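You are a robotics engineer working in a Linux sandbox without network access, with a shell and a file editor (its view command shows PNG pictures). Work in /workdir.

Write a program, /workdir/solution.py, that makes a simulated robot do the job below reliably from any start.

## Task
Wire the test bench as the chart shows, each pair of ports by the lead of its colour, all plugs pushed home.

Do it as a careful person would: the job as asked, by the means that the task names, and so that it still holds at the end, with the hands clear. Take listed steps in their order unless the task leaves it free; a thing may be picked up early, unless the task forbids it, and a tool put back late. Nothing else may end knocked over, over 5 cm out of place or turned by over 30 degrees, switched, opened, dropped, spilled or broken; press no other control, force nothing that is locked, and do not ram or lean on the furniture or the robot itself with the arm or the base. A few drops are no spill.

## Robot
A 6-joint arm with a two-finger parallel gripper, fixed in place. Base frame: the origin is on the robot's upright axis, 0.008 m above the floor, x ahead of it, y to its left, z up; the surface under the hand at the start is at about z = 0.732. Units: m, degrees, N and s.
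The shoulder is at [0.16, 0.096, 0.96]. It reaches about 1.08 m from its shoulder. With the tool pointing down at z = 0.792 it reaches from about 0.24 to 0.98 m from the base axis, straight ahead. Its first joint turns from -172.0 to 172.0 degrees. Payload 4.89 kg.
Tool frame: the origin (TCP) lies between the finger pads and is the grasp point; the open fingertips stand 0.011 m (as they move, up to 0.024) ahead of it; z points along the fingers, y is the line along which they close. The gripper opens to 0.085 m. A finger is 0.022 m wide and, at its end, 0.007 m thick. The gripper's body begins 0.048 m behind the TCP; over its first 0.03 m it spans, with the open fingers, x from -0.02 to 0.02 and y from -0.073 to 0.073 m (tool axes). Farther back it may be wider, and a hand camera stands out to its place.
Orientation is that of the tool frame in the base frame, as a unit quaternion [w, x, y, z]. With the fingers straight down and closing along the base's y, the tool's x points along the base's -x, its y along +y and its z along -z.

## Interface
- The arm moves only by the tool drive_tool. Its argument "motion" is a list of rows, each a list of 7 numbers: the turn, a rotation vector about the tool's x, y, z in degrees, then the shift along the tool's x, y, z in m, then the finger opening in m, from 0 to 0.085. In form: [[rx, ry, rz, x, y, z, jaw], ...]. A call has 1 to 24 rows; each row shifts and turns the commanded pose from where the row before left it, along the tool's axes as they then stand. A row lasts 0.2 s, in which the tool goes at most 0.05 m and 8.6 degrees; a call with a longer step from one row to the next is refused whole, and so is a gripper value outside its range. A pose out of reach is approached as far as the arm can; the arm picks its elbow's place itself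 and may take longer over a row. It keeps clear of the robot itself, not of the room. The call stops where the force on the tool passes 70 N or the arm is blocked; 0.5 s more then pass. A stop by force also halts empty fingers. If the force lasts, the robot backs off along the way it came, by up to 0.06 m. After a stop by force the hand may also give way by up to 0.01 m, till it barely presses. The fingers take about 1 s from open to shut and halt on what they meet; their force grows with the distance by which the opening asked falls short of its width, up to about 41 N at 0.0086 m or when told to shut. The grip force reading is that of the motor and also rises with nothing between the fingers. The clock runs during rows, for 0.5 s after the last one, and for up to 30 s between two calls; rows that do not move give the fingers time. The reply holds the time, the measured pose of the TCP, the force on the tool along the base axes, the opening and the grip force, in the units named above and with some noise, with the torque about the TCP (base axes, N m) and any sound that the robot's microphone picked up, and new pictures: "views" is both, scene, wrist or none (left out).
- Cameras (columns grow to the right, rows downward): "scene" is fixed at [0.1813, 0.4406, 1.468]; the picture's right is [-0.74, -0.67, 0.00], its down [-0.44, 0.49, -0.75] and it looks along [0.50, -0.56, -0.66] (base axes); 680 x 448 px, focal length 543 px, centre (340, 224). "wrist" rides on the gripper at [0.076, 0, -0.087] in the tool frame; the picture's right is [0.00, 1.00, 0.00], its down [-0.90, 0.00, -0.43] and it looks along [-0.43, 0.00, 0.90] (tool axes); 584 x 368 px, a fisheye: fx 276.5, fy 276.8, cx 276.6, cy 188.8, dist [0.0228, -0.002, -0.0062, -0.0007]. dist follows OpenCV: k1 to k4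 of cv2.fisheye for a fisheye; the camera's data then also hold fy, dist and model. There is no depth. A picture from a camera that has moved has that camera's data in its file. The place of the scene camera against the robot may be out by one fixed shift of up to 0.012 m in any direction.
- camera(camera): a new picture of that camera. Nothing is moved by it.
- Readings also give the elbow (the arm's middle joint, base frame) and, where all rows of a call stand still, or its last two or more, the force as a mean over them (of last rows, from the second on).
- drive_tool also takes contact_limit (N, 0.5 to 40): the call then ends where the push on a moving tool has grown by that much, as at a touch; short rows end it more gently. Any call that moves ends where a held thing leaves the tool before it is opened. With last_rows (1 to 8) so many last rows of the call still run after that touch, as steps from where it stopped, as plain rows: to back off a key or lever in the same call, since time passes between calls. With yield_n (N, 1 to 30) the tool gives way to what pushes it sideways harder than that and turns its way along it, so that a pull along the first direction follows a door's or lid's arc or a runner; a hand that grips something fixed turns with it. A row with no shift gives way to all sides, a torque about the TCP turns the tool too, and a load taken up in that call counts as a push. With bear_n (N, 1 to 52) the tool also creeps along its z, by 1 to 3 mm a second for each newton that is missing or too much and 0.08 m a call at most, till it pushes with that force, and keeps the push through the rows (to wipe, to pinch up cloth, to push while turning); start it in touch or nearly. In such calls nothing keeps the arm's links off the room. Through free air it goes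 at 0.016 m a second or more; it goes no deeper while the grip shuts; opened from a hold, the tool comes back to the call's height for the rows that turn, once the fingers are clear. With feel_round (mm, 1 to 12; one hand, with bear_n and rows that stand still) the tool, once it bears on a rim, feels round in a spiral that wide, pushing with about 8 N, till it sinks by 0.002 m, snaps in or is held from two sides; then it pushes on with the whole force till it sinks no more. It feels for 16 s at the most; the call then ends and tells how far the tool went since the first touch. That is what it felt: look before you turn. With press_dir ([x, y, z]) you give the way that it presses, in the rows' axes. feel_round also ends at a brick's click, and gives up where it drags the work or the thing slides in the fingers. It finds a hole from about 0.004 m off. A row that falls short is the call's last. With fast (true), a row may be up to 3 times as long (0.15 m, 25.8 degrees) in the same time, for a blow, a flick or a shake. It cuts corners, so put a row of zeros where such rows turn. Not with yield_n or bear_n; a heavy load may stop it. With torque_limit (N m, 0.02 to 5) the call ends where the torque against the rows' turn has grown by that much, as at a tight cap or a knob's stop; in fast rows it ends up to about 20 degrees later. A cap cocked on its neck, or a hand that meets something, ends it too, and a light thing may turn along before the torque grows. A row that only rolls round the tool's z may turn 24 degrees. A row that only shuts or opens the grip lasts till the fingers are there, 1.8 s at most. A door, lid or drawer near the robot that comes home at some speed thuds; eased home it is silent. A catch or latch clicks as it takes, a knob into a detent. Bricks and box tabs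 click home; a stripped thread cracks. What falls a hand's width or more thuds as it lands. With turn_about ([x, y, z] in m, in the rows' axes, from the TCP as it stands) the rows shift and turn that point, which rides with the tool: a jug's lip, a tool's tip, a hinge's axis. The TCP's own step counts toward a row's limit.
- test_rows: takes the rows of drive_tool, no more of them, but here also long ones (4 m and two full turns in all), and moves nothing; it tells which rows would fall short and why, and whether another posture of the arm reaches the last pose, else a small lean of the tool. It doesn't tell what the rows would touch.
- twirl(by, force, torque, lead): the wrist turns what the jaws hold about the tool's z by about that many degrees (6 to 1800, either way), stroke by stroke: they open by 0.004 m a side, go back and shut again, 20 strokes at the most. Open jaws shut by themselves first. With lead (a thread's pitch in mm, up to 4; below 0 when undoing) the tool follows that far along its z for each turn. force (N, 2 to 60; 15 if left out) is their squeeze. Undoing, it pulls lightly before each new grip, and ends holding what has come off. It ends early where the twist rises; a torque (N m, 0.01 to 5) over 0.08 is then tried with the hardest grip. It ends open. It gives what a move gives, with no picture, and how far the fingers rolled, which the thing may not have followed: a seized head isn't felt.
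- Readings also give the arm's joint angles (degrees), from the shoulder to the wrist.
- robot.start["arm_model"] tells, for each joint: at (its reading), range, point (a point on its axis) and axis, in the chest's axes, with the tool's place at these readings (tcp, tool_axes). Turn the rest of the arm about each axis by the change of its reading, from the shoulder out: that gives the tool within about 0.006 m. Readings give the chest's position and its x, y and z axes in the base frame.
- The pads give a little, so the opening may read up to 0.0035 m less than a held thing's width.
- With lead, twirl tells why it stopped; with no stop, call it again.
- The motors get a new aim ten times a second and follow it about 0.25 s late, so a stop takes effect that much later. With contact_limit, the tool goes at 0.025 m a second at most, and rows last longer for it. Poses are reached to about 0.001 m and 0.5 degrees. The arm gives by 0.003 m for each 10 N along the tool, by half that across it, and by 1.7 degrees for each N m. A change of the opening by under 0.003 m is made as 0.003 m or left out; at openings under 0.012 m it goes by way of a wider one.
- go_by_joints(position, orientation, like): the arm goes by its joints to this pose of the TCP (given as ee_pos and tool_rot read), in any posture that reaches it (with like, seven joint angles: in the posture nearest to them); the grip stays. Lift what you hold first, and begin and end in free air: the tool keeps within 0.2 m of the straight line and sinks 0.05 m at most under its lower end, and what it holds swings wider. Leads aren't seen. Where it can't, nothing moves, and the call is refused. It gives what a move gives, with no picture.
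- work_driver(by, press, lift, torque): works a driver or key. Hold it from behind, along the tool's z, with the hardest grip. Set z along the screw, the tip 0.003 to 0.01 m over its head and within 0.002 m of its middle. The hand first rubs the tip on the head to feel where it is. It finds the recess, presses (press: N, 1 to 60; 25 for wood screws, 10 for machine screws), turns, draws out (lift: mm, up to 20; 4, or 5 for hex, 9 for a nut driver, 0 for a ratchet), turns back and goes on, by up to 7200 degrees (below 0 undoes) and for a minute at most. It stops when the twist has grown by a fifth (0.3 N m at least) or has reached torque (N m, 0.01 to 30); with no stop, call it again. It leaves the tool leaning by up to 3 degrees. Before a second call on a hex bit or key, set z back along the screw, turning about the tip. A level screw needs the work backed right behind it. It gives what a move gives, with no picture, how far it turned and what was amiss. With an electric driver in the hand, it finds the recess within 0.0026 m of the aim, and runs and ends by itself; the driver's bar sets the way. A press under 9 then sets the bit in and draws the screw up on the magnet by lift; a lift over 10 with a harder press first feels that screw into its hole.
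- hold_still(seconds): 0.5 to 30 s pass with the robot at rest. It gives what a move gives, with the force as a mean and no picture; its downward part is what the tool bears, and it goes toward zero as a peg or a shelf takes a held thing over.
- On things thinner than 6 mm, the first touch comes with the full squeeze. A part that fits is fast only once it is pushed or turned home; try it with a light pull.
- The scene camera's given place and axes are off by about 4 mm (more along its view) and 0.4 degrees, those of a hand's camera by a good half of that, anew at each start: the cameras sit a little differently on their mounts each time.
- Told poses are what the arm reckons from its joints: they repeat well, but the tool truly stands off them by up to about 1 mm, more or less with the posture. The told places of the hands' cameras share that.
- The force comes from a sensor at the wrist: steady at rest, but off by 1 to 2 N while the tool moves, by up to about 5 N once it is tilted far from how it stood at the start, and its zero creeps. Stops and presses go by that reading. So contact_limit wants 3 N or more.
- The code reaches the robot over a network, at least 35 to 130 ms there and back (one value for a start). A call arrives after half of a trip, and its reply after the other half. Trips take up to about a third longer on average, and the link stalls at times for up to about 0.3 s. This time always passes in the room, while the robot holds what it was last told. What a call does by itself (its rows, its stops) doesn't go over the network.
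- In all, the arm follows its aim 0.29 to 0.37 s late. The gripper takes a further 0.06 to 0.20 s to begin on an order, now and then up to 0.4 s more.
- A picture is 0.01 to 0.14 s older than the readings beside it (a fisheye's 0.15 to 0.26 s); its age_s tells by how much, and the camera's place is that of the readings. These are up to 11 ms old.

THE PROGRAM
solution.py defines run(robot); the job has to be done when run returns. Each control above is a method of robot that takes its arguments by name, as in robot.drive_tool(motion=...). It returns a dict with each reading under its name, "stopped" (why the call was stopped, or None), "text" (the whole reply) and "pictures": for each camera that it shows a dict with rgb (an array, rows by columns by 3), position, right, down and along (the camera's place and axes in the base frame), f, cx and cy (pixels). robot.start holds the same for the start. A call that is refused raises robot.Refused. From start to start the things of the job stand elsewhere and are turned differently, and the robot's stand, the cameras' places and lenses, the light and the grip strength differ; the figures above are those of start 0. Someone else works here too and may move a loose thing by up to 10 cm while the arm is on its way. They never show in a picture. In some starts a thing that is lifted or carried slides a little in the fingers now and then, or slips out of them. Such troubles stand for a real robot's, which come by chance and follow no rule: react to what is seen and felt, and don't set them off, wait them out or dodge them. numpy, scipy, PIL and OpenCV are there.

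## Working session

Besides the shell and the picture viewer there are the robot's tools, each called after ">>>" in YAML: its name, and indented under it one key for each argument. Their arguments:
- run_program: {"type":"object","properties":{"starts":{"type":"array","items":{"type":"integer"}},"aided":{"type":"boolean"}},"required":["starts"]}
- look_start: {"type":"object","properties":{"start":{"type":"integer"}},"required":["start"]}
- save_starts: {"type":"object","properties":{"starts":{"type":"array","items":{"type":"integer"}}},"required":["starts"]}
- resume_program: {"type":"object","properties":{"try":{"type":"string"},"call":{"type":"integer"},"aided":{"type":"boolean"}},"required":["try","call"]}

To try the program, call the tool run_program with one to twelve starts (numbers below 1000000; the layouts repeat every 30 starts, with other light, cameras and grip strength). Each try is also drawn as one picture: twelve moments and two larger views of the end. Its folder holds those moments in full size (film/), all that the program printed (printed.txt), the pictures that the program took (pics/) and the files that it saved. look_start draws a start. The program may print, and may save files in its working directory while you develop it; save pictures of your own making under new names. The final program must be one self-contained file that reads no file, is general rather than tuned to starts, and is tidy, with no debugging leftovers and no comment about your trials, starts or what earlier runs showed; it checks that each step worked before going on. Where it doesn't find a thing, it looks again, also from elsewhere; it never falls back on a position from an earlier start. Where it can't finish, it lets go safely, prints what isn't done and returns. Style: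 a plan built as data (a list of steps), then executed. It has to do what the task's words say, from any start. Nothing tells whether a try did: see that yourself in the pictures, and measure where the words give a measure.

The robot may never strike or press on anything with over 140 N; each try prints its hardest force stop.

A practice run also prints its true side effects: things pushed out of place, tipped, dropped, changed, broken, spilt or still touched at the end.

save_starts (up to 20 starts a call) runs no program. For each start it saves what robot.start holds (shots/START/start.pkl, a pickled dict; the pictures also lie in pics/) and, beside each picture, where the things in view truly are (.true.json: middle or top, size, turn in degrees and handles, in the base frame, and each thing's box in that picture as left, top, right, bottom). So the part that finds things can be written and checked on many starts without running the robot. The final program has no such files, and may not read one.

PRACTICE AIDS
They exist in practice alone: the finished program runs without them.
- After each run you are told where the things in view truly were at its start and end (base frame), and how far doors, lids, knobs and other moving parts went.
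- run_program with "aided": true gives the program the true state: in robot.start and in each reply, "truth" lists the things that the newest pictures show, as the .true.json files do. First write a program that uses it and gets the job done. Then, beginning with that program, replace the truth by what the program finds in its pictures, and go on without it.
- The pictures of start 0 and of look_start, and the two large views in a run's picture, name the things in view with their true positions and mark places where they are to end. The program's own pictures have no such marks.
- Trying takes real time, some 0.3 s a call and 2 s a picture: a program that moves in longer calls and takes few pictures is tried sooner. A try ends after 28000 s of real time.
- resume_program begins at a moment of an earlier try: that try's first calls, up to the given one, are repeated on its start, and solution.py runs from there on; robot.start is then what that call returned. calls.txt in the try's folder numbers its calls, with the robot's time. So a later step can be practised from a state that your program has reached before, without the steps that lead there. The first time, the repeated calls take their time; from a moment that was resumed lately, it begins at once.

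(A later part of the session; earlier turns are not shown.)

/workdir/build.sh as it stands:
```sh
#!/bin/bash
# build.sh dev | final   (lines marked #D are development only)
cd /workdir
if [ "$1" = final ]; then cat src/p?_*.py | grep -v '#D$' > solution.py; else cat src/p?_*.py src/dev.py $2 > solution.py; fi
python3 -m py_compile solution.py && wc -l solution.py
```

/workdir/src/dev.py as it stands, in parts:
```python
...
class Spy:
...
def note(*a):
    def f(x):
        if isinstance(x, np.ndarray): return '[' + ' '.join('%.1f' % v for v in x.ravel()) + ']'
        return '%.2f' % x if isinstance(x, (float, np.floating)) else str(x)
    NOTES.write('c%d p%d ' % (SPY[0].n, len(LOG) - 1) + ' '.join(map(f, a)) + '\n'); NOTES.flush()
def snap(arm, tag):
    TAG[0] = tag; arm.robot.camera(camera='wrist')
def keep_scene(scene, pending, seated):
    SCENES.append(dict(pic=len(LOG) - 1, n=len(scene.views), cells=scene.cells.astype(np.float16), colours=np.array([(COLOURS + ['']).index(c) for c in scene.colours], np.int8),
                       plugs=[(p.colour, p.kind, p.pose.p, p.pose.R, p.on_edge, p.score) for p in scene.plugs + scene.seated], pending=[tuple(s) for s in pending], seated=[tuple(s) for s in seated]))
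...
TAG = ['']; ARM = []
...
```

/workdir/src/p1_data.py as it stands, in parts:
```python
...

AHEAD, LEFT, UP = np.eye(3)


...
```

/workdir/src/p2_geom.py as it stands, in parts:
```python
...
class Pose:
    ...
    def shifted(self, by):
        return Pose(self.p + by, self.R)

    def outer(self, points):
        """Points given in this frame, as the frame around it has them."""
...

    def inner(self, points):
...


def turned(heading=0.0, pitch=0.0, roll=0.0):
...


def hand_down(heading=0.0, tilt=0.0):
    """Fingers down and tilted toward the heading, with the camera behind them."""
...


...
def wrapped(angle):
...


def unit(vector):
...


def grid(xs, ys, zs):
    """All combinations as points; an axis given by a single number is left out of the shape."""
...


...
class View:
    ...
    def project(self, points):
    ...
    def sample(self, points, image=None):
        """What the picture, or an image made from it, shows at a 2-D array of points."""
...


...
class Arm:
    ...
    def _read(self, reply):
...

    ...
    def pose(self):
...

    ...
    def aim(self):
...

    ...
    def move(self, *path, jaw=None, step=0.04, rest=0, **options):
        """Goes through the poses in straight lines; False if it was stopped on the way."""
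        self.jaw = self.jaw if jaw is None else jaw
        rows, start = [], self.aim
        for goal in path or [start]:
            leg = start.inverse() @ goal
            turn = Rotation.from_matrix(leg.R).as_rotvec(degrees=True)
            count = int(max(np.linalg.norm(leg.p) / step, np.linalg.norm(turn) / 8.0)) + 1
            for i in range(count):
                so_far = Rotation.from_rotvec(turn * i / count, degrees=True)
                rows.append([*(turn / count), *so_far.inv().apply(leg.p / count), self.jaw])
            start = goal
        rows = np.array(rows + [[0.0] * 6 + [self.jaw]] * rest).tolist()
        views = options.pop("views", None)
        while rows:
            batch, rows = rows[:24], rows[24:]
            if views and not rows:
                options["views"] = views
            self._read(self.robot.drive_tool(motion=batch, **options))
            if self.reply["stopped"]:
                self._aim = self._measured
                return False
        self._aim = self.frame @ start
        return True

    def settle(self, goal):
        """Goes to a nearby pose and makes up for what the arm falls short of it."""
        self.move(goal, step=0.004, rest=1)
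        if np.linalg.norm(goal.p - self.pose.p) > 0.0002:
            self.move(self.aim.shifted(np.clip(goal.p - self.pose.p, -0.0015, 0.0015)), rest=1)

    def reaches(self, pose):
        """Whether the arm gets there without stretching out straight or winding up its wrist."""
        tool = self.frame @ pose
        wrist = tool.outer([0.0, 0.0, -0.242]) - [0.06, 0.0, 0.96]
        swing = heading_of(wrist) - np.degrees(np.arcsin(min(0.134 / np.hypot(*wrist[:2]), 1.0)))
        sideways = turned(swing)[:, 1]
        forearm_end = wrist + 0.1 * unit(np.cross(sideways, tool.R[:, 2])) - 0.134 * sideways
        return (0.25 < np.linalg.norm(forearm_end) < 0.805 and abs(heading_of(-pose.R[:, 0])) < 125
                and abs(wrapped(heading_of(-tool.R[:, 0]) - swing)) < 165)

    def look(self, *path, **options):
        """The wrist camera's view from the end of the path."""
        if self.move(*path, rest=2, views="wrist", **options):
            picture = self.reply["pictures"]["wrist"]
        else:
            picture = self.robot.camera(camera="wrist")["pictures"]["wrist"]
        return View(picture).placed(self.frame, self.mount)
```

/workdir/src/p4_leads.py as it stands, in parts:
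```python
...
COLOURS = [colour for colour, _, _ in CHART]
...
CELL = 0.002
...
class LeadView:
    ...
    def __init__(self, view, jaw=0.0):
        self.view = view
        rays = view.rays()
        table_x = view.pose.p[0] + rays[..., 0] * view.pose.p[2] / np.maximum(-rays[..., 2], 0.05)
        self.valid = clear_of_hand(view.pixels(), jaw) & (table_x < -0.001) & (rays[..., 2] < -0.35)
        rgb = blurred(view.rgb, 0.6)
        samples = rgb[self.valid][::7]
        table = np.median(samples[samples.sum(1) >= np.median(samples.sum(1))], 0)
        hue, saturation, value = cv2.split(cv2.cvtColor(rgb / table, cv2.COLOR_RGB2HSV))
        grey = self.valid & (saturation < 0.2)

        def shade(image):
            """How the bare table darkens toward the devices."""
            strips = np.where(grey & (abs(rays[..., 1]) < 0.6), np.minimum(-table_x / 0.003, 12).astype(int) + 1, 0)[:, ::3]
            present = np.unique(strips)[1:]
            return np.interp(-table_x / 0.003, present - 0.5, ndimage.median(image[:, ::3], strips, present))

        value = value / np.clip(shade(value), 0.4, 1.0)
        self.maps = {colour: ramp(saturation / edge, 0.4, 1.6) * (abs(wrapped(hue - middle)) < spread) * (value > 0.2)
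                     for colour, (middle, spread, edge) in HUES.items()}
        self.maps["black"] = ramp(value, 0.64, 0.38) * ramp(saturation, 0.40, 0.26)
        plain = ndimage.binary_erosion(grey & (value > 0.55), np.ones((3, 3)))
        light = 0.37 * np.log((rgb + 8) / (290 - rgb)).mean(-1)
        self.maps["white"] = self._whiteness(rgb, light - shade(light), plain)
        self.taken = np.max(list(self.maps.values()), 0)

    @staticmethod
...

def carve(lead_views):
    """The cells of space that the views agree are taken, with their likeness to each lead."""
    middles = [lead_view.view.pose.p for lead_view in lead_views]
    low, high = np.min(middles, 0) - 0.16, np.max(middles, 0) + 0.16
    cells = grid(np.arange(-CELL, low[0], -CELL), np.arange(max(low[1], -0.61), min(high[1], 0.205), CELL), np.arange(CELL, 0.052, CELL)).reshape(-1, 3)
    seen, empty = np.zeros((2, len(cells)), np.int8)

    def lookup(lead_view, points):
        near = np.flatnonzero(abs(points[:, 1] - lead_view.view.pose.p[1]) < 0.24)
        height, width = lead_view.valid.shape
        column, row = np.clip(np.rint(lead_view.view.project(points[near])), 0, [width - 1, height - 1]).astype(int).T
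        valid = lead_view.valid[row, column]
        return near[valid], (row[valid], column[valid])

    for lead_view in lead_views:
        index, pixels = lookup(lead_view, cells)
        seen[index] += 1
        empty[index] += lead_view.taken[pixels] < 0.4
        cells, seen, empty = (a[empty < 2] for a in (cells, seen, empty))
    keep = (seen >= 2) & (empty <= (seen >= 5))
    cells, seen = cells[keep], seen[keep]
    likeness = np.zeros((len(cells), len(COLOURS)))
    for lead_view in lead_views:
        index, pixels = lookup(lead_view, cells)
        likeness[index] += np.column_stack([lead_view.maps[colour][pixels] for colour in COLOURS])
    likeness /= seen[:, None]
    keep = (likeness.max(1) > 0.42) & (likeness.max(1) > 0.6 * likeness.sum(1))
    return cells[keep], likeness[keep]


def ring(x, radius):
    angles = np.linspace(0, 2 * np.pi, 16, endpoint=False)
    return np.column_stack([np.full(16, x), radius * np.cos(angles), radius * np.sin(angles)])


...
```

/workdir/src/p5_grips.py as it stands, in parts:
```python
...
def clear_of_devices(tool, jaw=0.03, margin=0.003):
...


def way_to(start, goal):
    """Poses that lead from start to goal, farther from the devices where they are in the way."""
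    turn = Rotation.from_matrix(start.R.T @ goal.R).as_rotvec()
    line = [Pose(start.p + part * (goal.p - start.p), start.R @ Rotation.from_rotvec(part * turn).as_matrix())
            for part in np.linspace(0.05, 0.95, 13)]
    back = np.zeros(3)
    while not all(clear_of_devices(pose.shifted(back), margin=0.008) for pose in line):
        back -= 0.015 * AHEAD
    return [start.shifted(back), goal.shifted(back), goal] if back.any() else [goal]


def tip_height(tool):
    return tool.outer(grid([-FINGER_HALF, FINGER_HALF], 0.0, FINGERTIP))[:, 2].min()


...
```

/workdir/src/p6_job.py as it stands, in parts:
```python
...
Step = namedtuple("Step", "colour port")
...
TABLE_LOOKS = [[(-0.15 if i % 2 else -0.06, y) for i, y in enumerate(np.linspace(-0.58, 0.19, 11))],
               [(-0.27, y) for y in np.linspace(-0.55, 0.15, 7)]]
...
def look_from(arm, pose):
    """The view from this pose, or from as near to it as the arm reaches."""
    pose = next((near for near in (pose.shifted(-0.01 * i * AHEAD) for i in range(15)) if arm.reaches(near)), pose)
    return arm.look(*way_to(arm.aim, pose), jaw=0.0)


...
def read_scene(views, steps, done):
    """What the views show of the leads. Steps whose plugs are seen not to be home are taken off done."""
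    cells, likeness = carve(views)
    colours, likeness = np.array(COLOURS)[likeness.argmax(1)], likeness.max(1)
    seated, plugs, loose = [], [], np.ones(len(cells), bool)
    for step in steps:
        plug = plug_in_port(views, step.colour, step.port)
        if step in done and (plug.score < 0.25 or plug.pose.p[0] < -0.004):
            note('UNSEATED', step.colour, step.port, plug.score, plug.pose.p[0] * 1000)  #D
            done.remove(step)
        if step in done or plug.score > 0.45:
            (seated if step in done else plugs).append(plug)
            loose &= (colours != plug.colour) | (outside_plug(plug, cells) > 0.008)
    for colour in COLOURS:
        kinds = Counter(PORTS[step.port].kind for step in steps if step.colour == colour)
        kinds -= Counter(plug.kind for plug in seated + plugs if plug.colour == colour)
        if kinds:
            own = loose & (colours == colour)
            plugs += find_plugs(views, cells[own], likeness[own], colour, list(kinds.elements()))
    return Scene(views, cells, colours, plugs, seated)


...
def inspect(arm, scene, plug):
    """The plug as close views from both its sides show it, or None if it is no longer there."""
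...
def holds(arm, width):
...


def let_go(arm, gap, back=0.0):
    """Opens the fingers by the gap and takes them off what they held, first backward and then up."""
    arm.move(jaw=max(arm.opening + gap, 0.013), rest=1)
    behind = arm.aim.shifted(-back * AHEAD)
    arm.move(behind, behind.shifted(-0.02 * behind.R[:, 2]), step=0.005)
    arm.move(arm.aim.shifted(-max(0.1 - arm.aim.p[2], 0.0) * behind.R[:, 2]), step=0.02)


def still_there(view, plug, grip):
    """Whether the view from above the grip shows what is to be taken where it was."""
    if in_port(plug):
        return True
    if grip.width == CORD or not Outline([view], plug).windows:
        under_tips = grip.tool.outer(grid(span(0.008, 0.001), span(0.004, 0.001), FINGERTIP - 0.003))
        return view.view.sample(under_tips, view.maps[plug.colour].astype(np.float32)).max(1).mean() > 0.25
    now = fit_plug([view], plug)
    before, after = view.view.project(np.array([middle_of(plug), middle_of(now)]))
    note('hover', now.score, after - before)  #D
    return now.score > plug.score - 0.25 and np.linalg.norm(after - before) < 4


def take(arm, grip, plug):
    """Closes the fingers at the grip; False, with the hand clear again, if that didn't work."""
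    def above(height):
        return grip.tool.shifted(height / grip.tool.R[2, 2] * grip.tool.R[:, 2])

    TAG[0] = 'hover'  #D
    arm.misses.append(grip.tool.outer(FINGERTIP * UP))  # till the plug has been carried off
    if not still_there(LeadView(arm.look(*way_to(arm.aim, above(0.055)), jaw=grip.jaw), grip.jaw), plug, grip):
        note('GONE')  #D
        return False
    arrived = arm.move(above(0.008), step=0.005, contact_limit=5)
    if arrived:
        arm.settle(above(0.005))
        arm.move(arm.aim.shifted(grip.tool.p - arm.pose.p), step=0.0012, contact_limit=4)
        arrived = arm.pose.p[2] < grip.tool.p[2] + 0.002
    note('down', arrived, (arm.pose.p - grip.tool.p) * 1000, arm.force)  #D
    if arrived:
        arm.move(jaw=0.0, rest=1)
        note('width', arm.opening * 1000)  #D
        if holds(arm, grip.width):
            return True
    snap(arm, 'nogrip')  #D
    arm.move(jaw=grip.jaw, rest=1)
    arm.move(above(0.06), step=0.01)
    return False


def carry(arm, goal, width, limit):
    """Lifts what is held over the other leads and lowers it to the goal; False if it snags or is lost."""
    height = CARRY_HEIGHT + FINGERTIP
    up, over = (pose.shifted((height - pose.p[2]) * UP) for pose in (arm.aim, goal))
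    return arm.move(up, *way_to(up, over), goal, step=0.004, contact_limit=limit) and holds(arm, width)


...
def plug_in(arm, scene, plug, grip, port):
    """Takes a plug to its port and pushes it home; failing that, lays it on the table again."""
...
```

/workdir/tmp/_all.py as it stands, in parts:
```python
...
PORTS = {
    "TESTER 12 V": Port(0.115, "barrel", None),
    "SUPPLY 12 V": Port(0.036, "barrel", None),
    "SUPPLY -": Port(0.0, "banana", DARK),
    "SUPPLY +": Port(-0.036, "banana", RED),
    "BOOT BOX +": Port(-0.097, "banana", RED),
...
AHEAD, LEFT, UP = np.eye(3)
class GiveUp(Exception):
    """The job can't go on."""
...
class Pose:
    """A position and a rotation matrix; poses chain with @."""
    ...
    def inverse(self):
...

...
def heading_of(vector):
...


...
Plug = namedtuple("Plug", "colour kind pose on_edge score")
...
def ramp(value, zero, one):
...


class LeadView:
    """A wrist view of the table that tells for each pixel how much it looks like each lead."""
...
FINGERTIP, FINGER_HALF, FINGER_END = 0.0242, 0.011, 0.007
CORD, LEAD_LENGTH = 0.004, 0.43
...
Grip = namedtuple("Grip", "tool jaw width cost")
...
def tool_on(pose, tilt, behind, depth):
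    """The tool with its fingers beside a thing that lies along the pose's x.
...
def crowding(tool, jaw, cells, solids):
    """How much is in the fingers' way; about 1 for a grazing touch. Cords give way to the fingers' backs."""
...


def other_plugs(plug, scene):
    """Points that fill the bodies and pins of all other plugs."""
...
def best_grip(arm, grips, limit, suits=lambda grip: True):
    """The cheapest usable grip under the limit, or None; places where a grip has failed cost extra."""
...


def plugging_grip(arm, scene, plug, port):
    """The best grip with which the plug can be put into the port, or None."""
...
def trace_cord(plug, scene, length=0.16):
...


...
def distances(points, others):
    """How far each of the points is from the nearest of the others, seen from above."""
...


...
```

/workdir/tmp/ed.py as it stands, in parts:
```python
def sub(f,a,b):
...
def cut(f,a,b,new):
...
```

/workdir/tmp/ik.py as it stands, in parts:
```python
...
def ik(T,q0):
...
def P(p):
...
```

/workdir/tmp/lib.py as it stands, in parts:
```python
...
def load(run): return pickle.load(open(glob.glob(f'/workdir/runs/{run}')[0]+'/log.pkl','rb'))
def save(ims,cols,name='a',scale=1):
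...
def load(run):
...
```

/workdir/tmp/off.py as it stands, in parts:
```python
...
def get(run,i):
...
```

```bash
cd /workdir/tmp && cat > t.py <<'E'
from ik import *
import json
F=sorted(glob.glob('/workdir/runs/010_start15/pics/*_wrist.json'),key=lambda f:int(f.split('/')[-1].split('_')[0]))
def cam(f):
    d=json.load(open(f)); return Pose(d['position'],np.column_stack([d['right'],d['down'],d['along']]))
s=pickle.load(open('/workdir/shots/15/start.pkl','rb')); X=cam(F[0]).inverse()@P(s)
for i in list(range(168,176))+list(range(197,204)):
    T=cam(F[i])@X; q,e=ik(T,[heading_of(T.p)-15,1,88,89,90,0])
    print(i-1,F[i].split('/')[-1][:3],(T.p*1000).round(),'hd %.0f tilt %.0f'%(heading_of(-T.R[:,0]),np.degrees(np.arccos(-T.R[2,2]))),q.round(),round(e,2))
E
python3 t.py; sed -n 425,445p ../runs/010_start15/calls.txt | cut -c1-150
```

```text
167 453 [699. -88. 832.] hd -89 tilt 12 [-15.  33.  98. 134. 102.  73.] 0.0
168 454 [ 713. -136.  832.] hd 51 tilt 12 [-28.  33.  97. 132.  78. -78.] 0.0
169 455 [ 705. -109.  829.] hd -19 tilt 18 [-22.  31. 109. 158.  89.  -2.] 0.0
170 469 [692. -21. 862.] hd -10 tilt 10 [-13.  26. 105. 140.  93.  -3.] 0.0
171 470 [692. -21. 862.] hd -10 tilt 10 [-13.  26. 105. 140.  93.  -3.] 0.0
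172 471 [665.  34. 885.] hd -8 tilt 4 [ -9.  23. 104. 130.  93.  -0.] 0.0
173 472 [672.  15. 878.] hd -9 tilt 6 [-10.  24. 104. 133.  94.  -1.] 0.0
174 473 [737. -50. 891.] hd -9 tilt 3 [-15.  31.  89. 122.  92.  -6.] 0.0
196 504 [ 567. -572.  912.] hd -8 tilt 3 [-59.  40.  71. 114.  90. -50.] 0.0
197 505 [ 644. -661.  919.] hd -8 tilt 3 [-57.  60.  33.  96.  90. -49.] 0.0
198 506 [ 660. -139.  829.] hd -45 tilt 15 [-23.  28. 112. 153.  96.  22.] 0.0
199 508 [ 679. -182.  832.] hd 95 tilt 9 [ -32.   33.   95.  123.   82. -126.] 0.0
200 509 [ 653. -168.  829.] hd 26 tilt 20 [-35.  26. 115. 154.  75. -58.] 0.0
201 514 [ 667. -146.  779.] hd 26 tilt 20 [-32.  33. 115. 162.  75. -55.] 0.0
202 517 [749. 133. 898.] hd -7 tilt 0 [ -0.  34.  82. 117.  90.   7.] 0.0
425 868.0 s drive_tool
426 869.9 s drive_tool
427 871.8 s drive_tool
428 873.7 s drive_tool
429 881.4 s drive_tool
430 886.3 s drive_tool
431 889.6 s drive_tool
432 892.6 s drive_tool
433 893.7 s drive_tool
434 894.9 s drive_tool
435 900.4 s drive_tool
436 902.3 s drive_tool
437 903.9 s drive_tool
438 903.9 s camera
439 905.5 s drive_tool
440 907.9 s drive_tool
441 910.6 s drive_tool
442 912.5 s drive_tool
443 914.4 s drive_tool
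444 916.2 s drive_tool
445 918.1 s drive_tool
```

```bash
cd /workdir/tmp && python3 -c "
from lib import *
ims=[cv2.imread(f'/workdir/runs/010_start15/pics/{i}_wrist.png')[:,:,::-1] for i in (455,469,471,473)]
L=load('010_start22'); ims+=[L[i]['rgb'] for i in (289,291)]
save(ims,2,scale=.9)"
```

```text
(no output)
```

View /workdir/tmp/a.png

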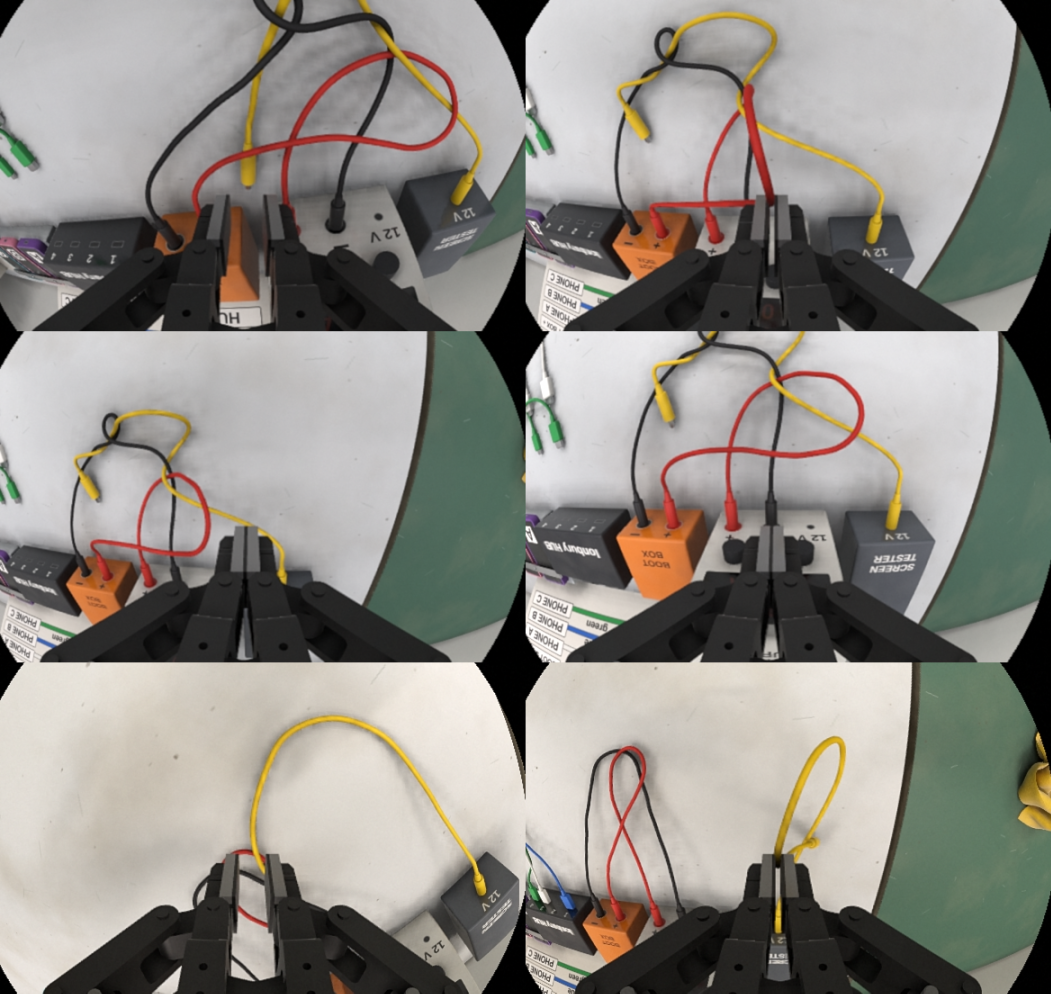

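```bash
cd /workdir
cp -r src tmp/src_010; cat tmp/ed.py; cat > tmp/e1.py <<'E'
from ed import *
sub('p2_geom.py','''            self._read(self.robot.drive_tool(motion=batch, **options))
            if self.reply["stopped"]:
                self._aim = self._measured
                return False
        self._aim = self.frame @ start
        return True
''','''            self._read(self.robot.drive_tool(motion=batch, **options))
            for row in batch:
                self._aim = self._aim @ Pose(row[3:6], Rotation.from_rotvec(row[:3], degrees=True).as_matrix())
            if self.reply["stopped"] or self._fell_short():
                self._aim = self._measured
                return False
        return True

    def _fell_short(self):
        """Whether the tool is farther from its aim than the load on it explains."""
        miss = self._aim.inverse() @ self._measured
        load = np.linalg.norm(self.reply["force"])
        return np.linalg.norm(miss.p) > 0.003 + 0.0004 * load or np.degrees(Rotation.from_matrix(miss.R).magnitude()) > 2 + 0.1 * load
''')
cut('p2_geom.py','    def reaches(self, pose):','    def look(self','''    def posture(self, pose):
        """How far the arm is stretched at a pose, and how far its last joint is turned."""
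        tool = self.frame @ pose
        wrist = tool.outer([0.0, 0.0, -0.242]) - [0.06, 0.0, 0.96]
        swing = heading_of(wrist) - np.degrees(np.arcsin(min(0.134 / np.hypot(*wrist[:2]), 1.0)))
        sideways = turned(swing)[:, 1]
        forearm_end = wrist + 0.1 * unit(np.cross(sideways, tool.R[:, 2])) - 0.134 * sideways
        return np.linalg.norm(forearm_end), heading_of(sideways @ tool.R[:, 1::-1])

    def reaches(self, pose):
        """Whether the arm gets there without folding up, stretching out straight or winding up its wrist."""
        stretch, twist = self.posture(pose)
        return 0.16 < stretch < 0.805 and abs(twist) < 167

''')
cut('p5_grips.py','def way_to(','def tip_height(','''def way_to(arm, start, goal):
    """Poses that lead from start to goal, turning the way that the wrist can, and around the devices."""
    def between(part):
        return Pose(start.p + part * (goal.p - start.p), turned(part * swivel) @ start.R @ Rotation.from_rotvec(part * lean).as_matrix())

    unwinding = arm.posture(start)[1] - arm.posture(goal)[1]
    swivel = unwinding + wrapped(heading_of(goal.R[:, 1]) - heading_of(start.R[:, 1]) - unwinding)
    lean = Rotation.from_matrix((turned(swivel) @ start.R).T @ goal.R).as_rotvec()
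    line = [between(part) for part in np.linspace(0.05, 0.95, 15)]
    back = next(back for back in np.arange(0.0, 0.5, 0.015) if all(clear_of_devices(pose.shifted(-back * AHEAD), margin=0.008) for pose in line))
    return [between(part).shifted(-back * AHEAD) for part in ((0.0, 0.5, 1.0) if back else (0.5,))] + [goal]


''')
sub('p6_job.py','way_to(arm.aim, pose)','way_to(arm, arm.aim, pose)')
sub('p6_job.py','way_to(arm.aim, above','way_to(arm, arm.aim, above')
sub('p6_job.py','way_to(up, over)','way_to(arm, up, over)')
cut('p4_leads.py','def carve(','def ring(','''def carve(lead_views, cells):
    """Those of the cells of space that the views agree are taken, with their likeness to each lead."""
    def lookup(lead_view, points):
        near = np.flatnonzero(abs(points[:, 1] - lead_view.view.pose.p[1]) < 0.24)
        height, width = lead_view.valid.shape
        column, row = np.clip(np.rint(lead_view.view.project(points[near])), 0, [width - 1, height - 1]).astype(int).T
        valid = lead_view.valid[row, column]
        return near[valid], (row[valid], column[valid])

    seen, empty = np.zeros((2, len(cells)), np.int8)
    for lead_view in lead_views:
        index, pixels = lookup(lead_view, cells)
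        seen[index] += 1
        empty[index] += lead_view.taken[pixels] < 0.4
        cells, seen, empty = (a[empty < 2] for a in (cells, seen, empty))
    keep = (seen >= 2) & (empty <= (seen >= 5))
    cells, seen = cells[keep], seen[keep]
    likeness = np.zeros((len(cells), len(COLOURS)))
    for lead_view in lead_views:
        index, pixels = lookup(lead_view, cells)
        likeness[index] += np.column_stack([lead_view.maps[colour][pixels] for colour in COLOURS])
    likeness /= seen[:, None]
    keep = (likeness.max(1) > 0.42) & (likeness.max(1) > 0.6 * likeness.sum(1))
    return cells[keep], likeness[keep]


def carve_table(lead_views):
    """The taken cells over the whole table, worked out strip by strip."""
    strips = [carve(lead_views, grid(np.arange(-CELL, TABLE_FRONT + 0.02, -CELL), ys, np.arange(CELL, 0.052, CELL)).reshape(-1, 3))
              for ys in np.array_split(np.arange(MAT_EDGE, TABLE_LEFT - 0.03, CELL), 40)]
    return [np.vstack(parts) for parts in zip(*strips)]


''')
sub('p6_job.py','carve(views)','carve_table(views)')
sub('p1_data.py','''
AHEAD, LEFT''','''# The free part of the table.
TABLE_FRONT, TABLE_LEFT, MAT_EDGE = -0.52, 0.24, -0.61

AHEAD, LEFT''')
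sub('p4_leads.py','''        self.taken = np.max(list(self.maps.values()), 0)
''','''        self.maps = {colour: likeness.astype(np.float16) for colour, likeness in self.maps.items()}
        self.taken = np.max(list(self.maps.values()), 0)
''')
E
cd tmp && python3 e1.py && cat > t.py <<'E'
from ik import *
from off import get
import resource,json
t=time.time(); arm,sc,done,L=get('010_start20',16); print(time.time()-t,len(sc.views),len(sc.plugs),resource.getrusage(0).ru_maxrss/1e3)
for i in (243,244,245,246,114):
    T=P(L[i]); q,e=ik(T,[heading_of(T.p)-15,1,88,89,90,0]); print(q.round(),arm.posture(arm.frame.inverse()@T))
for r in sorted(glob.glob('/workdir/runs/0[01][09]_*/log.pkl')):
    L=load(r.split('/')[-2]); f=Pose(*L[-1]['frame']); arm.frame=f; b=f.inner([0,0,0])
    print(r.split('/')[-2],b[:2].round(2),round(heading_of(f.R[:,0])),min(arm.posture(Pose([-.45,y,.03],hand_down(90)))[0] for y in np.arange(-.55,.2,.03)).round(3))
E
python3 t.py
```

```text
def sub(f,a,b):
    f='/workdir/src/'+f; s=open(f).read(); assert s.count(a)==1,(s.count(a),a); open(f,'w').write(s.replace(a,b))
def cut(f,a,b,new):
    f='/workdir/src/'+f; s=open(f).read(); assert s.count(a)==1,(s.count(a),a); i=s.index(a); j=s.index(b,i+1) if b else len(s); open(f,'w').write(s[:i]+new+s[j:])
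7.886429786682129 18 3 259.088
[-49.  48.  59. 107.  90. -41.] (np.float64(0.712742887156587), -40.85027911153881)
[-53.  24. 116. 148.  81. -45.] (np.float64(0.43458566006523935), -45.27651566773254)
[ -50.   35.   91.  114.   86. -163.] (np.float64(0.5740193679331494), -162.8390370450065)
[ -50.   35.   91.  114.   88. -175.] (np.float64(0.5755468683460724), -175.36631050949484)
[ -45.   32.   99.  129.   80. -100.] (np.float64(0.5323515276157462), -100.22387717807591)
009_start0 [-0.77 -0.11] 1 0.136
009_start13 [-0.87 -0.22] 11 0.239
009_start14 [-0.76  0.04] 57 0.154
009_start15 [-0.78 -0.04] -8 0.153
009_start24 [-0.79 -0.03] -5 0.151
009_start4 [-0.76 -0.12] -10 0.124
009_start5 [-0.83  0.02] -13 0.201
009_start8 [-0.77 -0.12] 11 0.128
010_start1 [-0.83 -0.15] 2 0.203
010_start14 [-0.76  0.04] 57 0.154
010_start20 [-0.81 -0.18] -8 0.174
010_start22 [-0.82 -0.07] 59 0.221
010_start24 [-0.79 -0.03] -5 0.151
010_start4 [-0.76 -0.12] -10 0.124
010_start6 [-0.87 -0.11] 10 0.241
```

>>> look_start:
  start: 4

```text
t: 0.0
ee_pos: [0.4577, -0.3449, 1.1738]
tool_rot: [0.0, 0.0, 1.0, 0.0]
force: [0.0, 0.0, 0.0]
torque: [0.0, 0.0, 0.0]
grip_width: 0.0851
gripper_force: 0.0
joint angles: [-55.7, 2.4, 0.0, 83.0, 85.5, 90.0, -55.7]
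elbow: [0.0761, -0.0111, 1.3852]
chest position: [-0.0002, -0.0001, 0.96]
chest axes: [[1.0, -0.0002, 0.0], [0.0002, 1.0, 0.0], [0.0, 0.0, 1.0]]
pictures: runs/011_start4/pics/000_scene.png, runs/011_start4/pics/000_wrist.png
```

View /workdir/runs/011_start4/pics/000_scene.png

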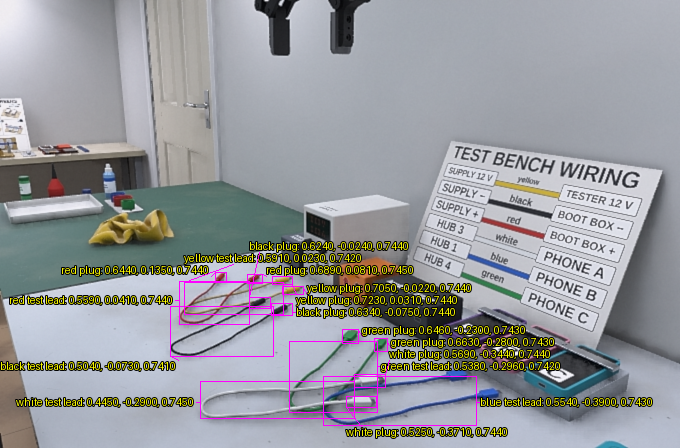

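```bash
cd /workdir/tmp && ls ../runs/010_start4/film | head -20; python3 -c "
import cv2
im=cv2.imread('/workdir/runs/010_start4/film.png'); print(im.shape)
h=im.shape[0]; c=im[int(h*.58):]; cv2.imwrite('a.png',cv2.resize(c,None,fx=1100/c.shape[1],fy=1100/c.shape[1],interpolation=cv2.INTER_AREA))"
```

```text
00_0s.png
01_49s.png
02_104s.png
03_175s.png
04_272s.png
05_427s.png
06_661s.png
07_817s.png
08_1009s.png
09_1246s.png
10_1536s.png
11_1859s.png
(1000, 1280, 3)
```

View /workdir/tmp/a.png

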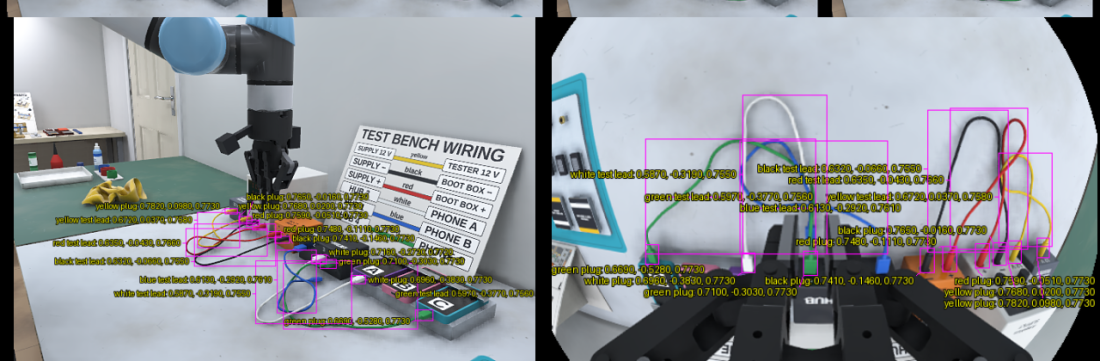

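```bash
cd /workdir && cat > tmp/e1.py <<'E'
from ed import *
sub('p2_geom.py','0.16 < stretch','0.145 < stretch')
cut('p6_job.py','def let_go(','def still_there(','''def let_go(arm, gap, back=0.0):
    """Opens the fingers by the gap and takes them off what they held, first backward and then up."""
    arm.move(jaw=max(arm.opening + gap, 0.013), rest=1)
    behind = arm.aim.shifted(-back * AHEAD)
    arm.move(behind, behind.shifted(-0.022 * behind.R[:, 2]), step=0.005)
    rise_empty(arm)


def rise_empty(arm):
    """Lifts the open hand, then shuts it to make sure that no cord has stayed between the fingers."""
    for jaw in (0.03, 0.06, 0.085):
        arm.move(arm.aim.shifted(-max(0.13 - arm.aim.p[2], 0.03) * arm.aim.R[:, 2]), jaw=jaw, step=0.012)
        arm.move(jaw=0.0, rest=1)
        if arm.opening < 0.001:
            return
        note('CAUGHT', arm.opening * 1000); snap(arm, 'caught')  #D
        arm.move(jaw=jaw, rest=1)
    raise GiveUp("a cord is caught in the hand")


''')
sub('p6_job.py','''    arm.move(above(0.06), step=0.01)
''','''    arm.move(above(0.045), step=0.01)
    rise_empty(arm)
''')
E
(cd tmp; python3 e1.py); cat > src/exp3.py <<'E'

import os
START = int(os.getcwd().split('start')[-1])
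LANES = np.linspace(0.13, -0.51, 6)
def survey(arm, steps, done, rows=1):
    views = []; TAG[0] = 'survey'
    for places in [TABLE_LOOKS[0], [(-0.33 if i % 2 else -0.25, y) for i, y in enumerate(np.linspace(-0.56, 0.17, 10))]][:rows]:
        if abs(places[0][1] - arm.pose.p[1]) > abs(places[-1][1] - arm.pose.p[1]): places = places[::-1]
        views += [LeadView(look_from(arm, Pose([x, y, 0.15], hand_down()))) for x, y in places]
    scene = read_scene(views, steps, done); keep_scene(scene, steps, done); return scene

def cord_line(scene, colour):
    lines = [np.array([pose.p for pose in trace_cord(plug, scene, 0.22)]).reshape(-1, 3) for plug in scene.plugs if plug.colour == colour]
    return np.vstack([np.zeros((0, 3))] + [np.linspace(line[:-1], line[1:], 8, endpoint=False).reshape(-1, 3) for line in lines])

def burden(scene, colour, others):
    own, total = cord_line(scene, colour), 0.0
    for other in others:
        if other == colour or not len(own): continue
        crossings = own[distances(own, cord_line(scene, other)) < 0.001] * [1, 1, 0] + 0.006 * UP
        if len(crossings):
            near = sorted(scene.views, key=lambda v: np.linalg.norm(v.view.pose.p - crossings.mean(0)))[:6]
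            theirs, mine = (sum(v.view.sample(crossings[None], (v.maps[c] * v.valid).astype(np.float32)).mean() for v in near) for c in (other, colour))
            total += ramp(theirs - mine, -0.5, 0.5)
    return total

def bend_grip(arm, scene, colour):
    plugs = [p for p in scene.plugs if p.colour == colour]; grips = []
    if not plugs: return None, None
    ends = np.mean([p.pose.p for p in plugs], 0); solids = other_plugs(plugs[0], scene)
    for plug in plugs:
        for pose in trace_cord(plug, scene, 0.23)[12:]:
            pose = pose @ Pose(R=turned(180 * (abs(heading_of(pose.R[:, 0])) > 90)))
            x, y, z = pose.inner(scene.cells).T
            foreign = ((scene.colours != colour) | (np.hypot(y, 0.4 * z) > 0.0055 + 25 * x * x)) & (np.hypot(x, y) < 0.07)
            for gap in (0.012, 0.008):
                tool = tool_on(pose, 0, -FINGER_HALF, 0.007)
                cost = 2 * abs(unit(ends - pose.p) @ pose.R[:, 0]) + 20 * (0.21 - np.linalg.norm(ends - pose.p)) + 0.25 * (gap < 0.01)
                grips.append(Grip(tool, CORD + gap, CORD, cost + crowding(tool, CORD + gap, scene.cells[foreign], solids)))
    return best_grip(arm, grips, np.inf), ends

def park(arm, scene, colour, lane, lift):
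    grip, ends = bend_grip(arm, scene, colour)
    note('PARK', colour, grip and grip.cost)
    if not grip or not take(arm, grip, Plug(colour, 'banana', Pose(), False, 0.0)): return False
    arm.misses.pop()
    reach, heading = np.linalg.norm((ends - grip.tool.p)[:2]), heading_of(ends - grip.tool.p)
    goal = Pose([-0.245 - reach, lane, grip.tool.p[2]], turned(-heading) @ grip.tool.R)
    goal = next(g for g in (goal.shifted(0.005 * i * AHEAD) for i in range(30)) if arm.reaches(g) and arm.reaches(g.shifted(0.02 * UP)))
    up = arm.aim.shifted(0.02 * UP)
    if lift > 0.05:
        up = Pose([*(0.8 * ends + 0.2 * grip.tool.p)[:2], lift], grip.tool.R); up.p[0] = min(up.p[0], -0.12)
        arm.move(arm.aim.shifted(0.08 * UP), up, step=0.01, rest=2, views='scene')
        over = Pose([-0.25, lane, lift], goal.R)
        arm.move(over, step=0.01, rest=2, views='scene')
        arm.move(*[Pose([-0.245 - reach * np.cos(a), lane, 0.03 + reach * np.sin(a)], goal.R) for a in np.radians([75, 60, 45, 30])], step=0.01)
        up = arm.aim
    ok = arm.move(up, *way_to(arm, up, goal.shifted(0.02 * UP)), step=0.005, contact_limit=5)
    note('parked', ok, heading, reach * 1000, arm.pose.p * 1000, arm.opening * 1000, '' if ok else arm.reply['text'][:200])
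    arm.move(arm.aim.shifted((0.003 - tip_height(arm.pose)) * UP), step=0.003, contact_limit=4)
    let_go(arm, 0.016)
    return True

def carry(arm, goal, width, limit):
    height = {4: 0.056, 15: 0.11, 22: 0.15}.get(START, 0.11) + FINGERTIP
    up, over = (pose.shifted((height - pose.p[2]) * UP) for pose in (arm.aim, goal.shifted(-0.02 * AHEAD)))
    if up.p[0] < -0.15: up = up.shifted(0.3 * (height - 0.05) * AHEAD)
    return arm.move(arm.aim.shifted(0.03 * UP), up, *way_to(arm, up, over), goal, step=0.005, contact_limit=limit) and holds(arm, width)

def execute(arm, plan, done):
    left, lanes = list(COLOURS), None
    for _ in range(9):
        scene = survey(arm, plan, done, 2)
        if lanes is None:
            rank = sorted(COLOURS, key=lambda c: -np.mean([p.pose.p[1] for p in scene.plugs if p.colour == c] or scene.cells[scene.colours == c, 1]))
            if START == 14: rank = ['yellow', 'black', 'red', 'white', 'blue', 'green'][:3] + rank[3:]
            lanes = dict(zip(rank, LANES))
        if not left: break
        b = {c: burden(scene, c, left) for c in left}; note('burden', *['%s %.1f' % kv for kv in b.items()])
        colour = min(left, key=lambda c: b[c] + scene.cells[scene.colours == c, 0].mean())
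        if park(arm, scene, colour, lanes[colour], 0.27 if START in (14, 2) else 0.02): left.remove(colour)
    order = [('yellow', 'TESTER 12 V'), ('yellow', 'SUPPLY 12 V'), ('black', 'BOOT BOX -'), ('black', 'SUPPLY -'), ('red', 'BOOT BOX +'), ('red', 'SUPPLY +'),
             ('white', 'HUB 3'), ('white', 'PHONE A'), ('green', 'HUB 4'), ('green', 'PHONE C'), ('blue', 'HUB 1'), ('blue', 'PHONE B')]
    for colour, port in order:
        step = Step(colour, port); other = next(s for s in plan if s.colour == colour and s != step)
        plugs = [p for p in scene.plugs if (p.colour, p.kind) == (colour, PORTS[port].kind)]
        note('STEP', colour, port, 1.0, 'try', 1, 'plugs', len(scene.plugs), 12 - len(scene.seated))
        if plugs:
            plug = inspect(arm, scene, max(plugs, key=lambda p: p.pose.p[1] * (PORTS[port].y - PORTS[other.port].y)))
            grip = plug and plugging_grip(arm, scene, plug, port)
            if grip and plug_in(arm, scene, plug, grip, port): done.append(step)
        scene = survey(arm, plan, done, 2)
    if START == 4:
        look_from(arm, Pose([-0.3, -0.2, 0.2], hand_down()))
        for rows in ([[0, 0, 8, 0.002, 0, 0, 0]] * 24, [[0, 0, 8, 0.002, 0, 0, 0]] * 8, [[0] * 7] * 2, [[0, 0, -8, 0, 0, 0, 0]] * 2):
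            note('TEXT', {k: v for k, v in arm.robot.drive_tool(motion=rows).items() if k in ('text', 'stopped')})
        raise KeyError
E
./build.sh dev src/exp3.py; cd tmp; cat > t.py <<'E'
from off import *
s=open('/workdir/src/exp3.py').read(); exec(s[s.index('def cord_line'):s.index('def park(')])
for r in ('010_start4','010_start22','010_start14'):
    arm,sc,done,L=get(r,0); print(r)
    for c in COLOURS:
        g,e=bend_grip(arm,sc,c); print(' ',c,round(burden(sc,c,COLOURS),2),g and (round(g.cost,2),g.tool.p.round(3),round(heading_of(-g.tool.R[:,0])),round(heading_of(e-g.tool.p)),np.linalg.norm(e-g.tool.p).round(3)))
E
python3 t.py
```

```text
1464 solution.py
010_start4
  yellow 1.0 (np.float64(3.1), array([-0.256, -0.019,  0.025]), -23, 9, np.float64(0.208))
  black 0.0 (np.float64(3.15), array([-0.255, -0.136,  0.025]), 19, 32, np.float64(0.151))
  red 0.0 (np.float64(2.23), array([-0.255, -0.047,  0.025]), 20, 49, np.float64(0.206))
  white 0.0 (np.float64(3.31), array([-0.277, -0.295,  0.025]), -34, -33, np.float64(0.151))
  blue 1.0 (np.float64(0.64), array([-0.229, -0.394,  0.027]), -83, -13, np.float64(0.215))
  green 2.0 (np.float64(2.45), array([-0.254, -0.336,  0.025]), 64, 24, np.float64(0.207))
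010_start22
  yellow 0.0 (np.float64(0.67), array([-0.244, -0.105,  0.027]), -82, 16, np.float64(0.213))
  black 1.0 (np.float64(2.81), array([-0.278, -0.13 ,  0.025]), 14, 19, np.float64(0.17))
  red 0.0 (np.float64(1.26), array([-0.251, -0.028,  0.025]), 77, 28, np.float64(0.215))
  white 0.0 (np.float64(1.98), array([-0.269, -0.454,  0.025]), 0, 25, np.float64(0.202))
  blue 1.0 (np.float64(1.68), array([-0.231, -0.48 ,  0.025]), -37, 6, np.float64(0.208))
  green 0.0 (np.float64(1.92), array([-0.286, -0.366,  0.025]), 1, 32, np.float64(0.208))
010_start14
  yellow 0.0 (np.float64(0.1), array([-0.27 , -0.171,  0.025]), -57, 29, np.float64(0.221))
  black 1.0 (np.float64(-0.01), array([-0.231, -0.03 ,  0.025]), 53, -41, np.float64(0.218))
  red 0.0 (np.float64(3.02), array([-0.229,  0.182,  0.025]), -32, -17, np.float64(0.174))
  white 0.0 (np.float64(3.25), array([-0.276, -0.418,  0.025]), 16, 28, np.float64(0.148))
  blue 0.0 (np.float64(0.2), array([-0.229, -0.433,  0.025]), -78, 18, np.float64(0.211))
  green 1.0 (np.float64(2.49), array([-0.292, -0.319,  0.025]), 58, 27, np.float64(0.188))
```

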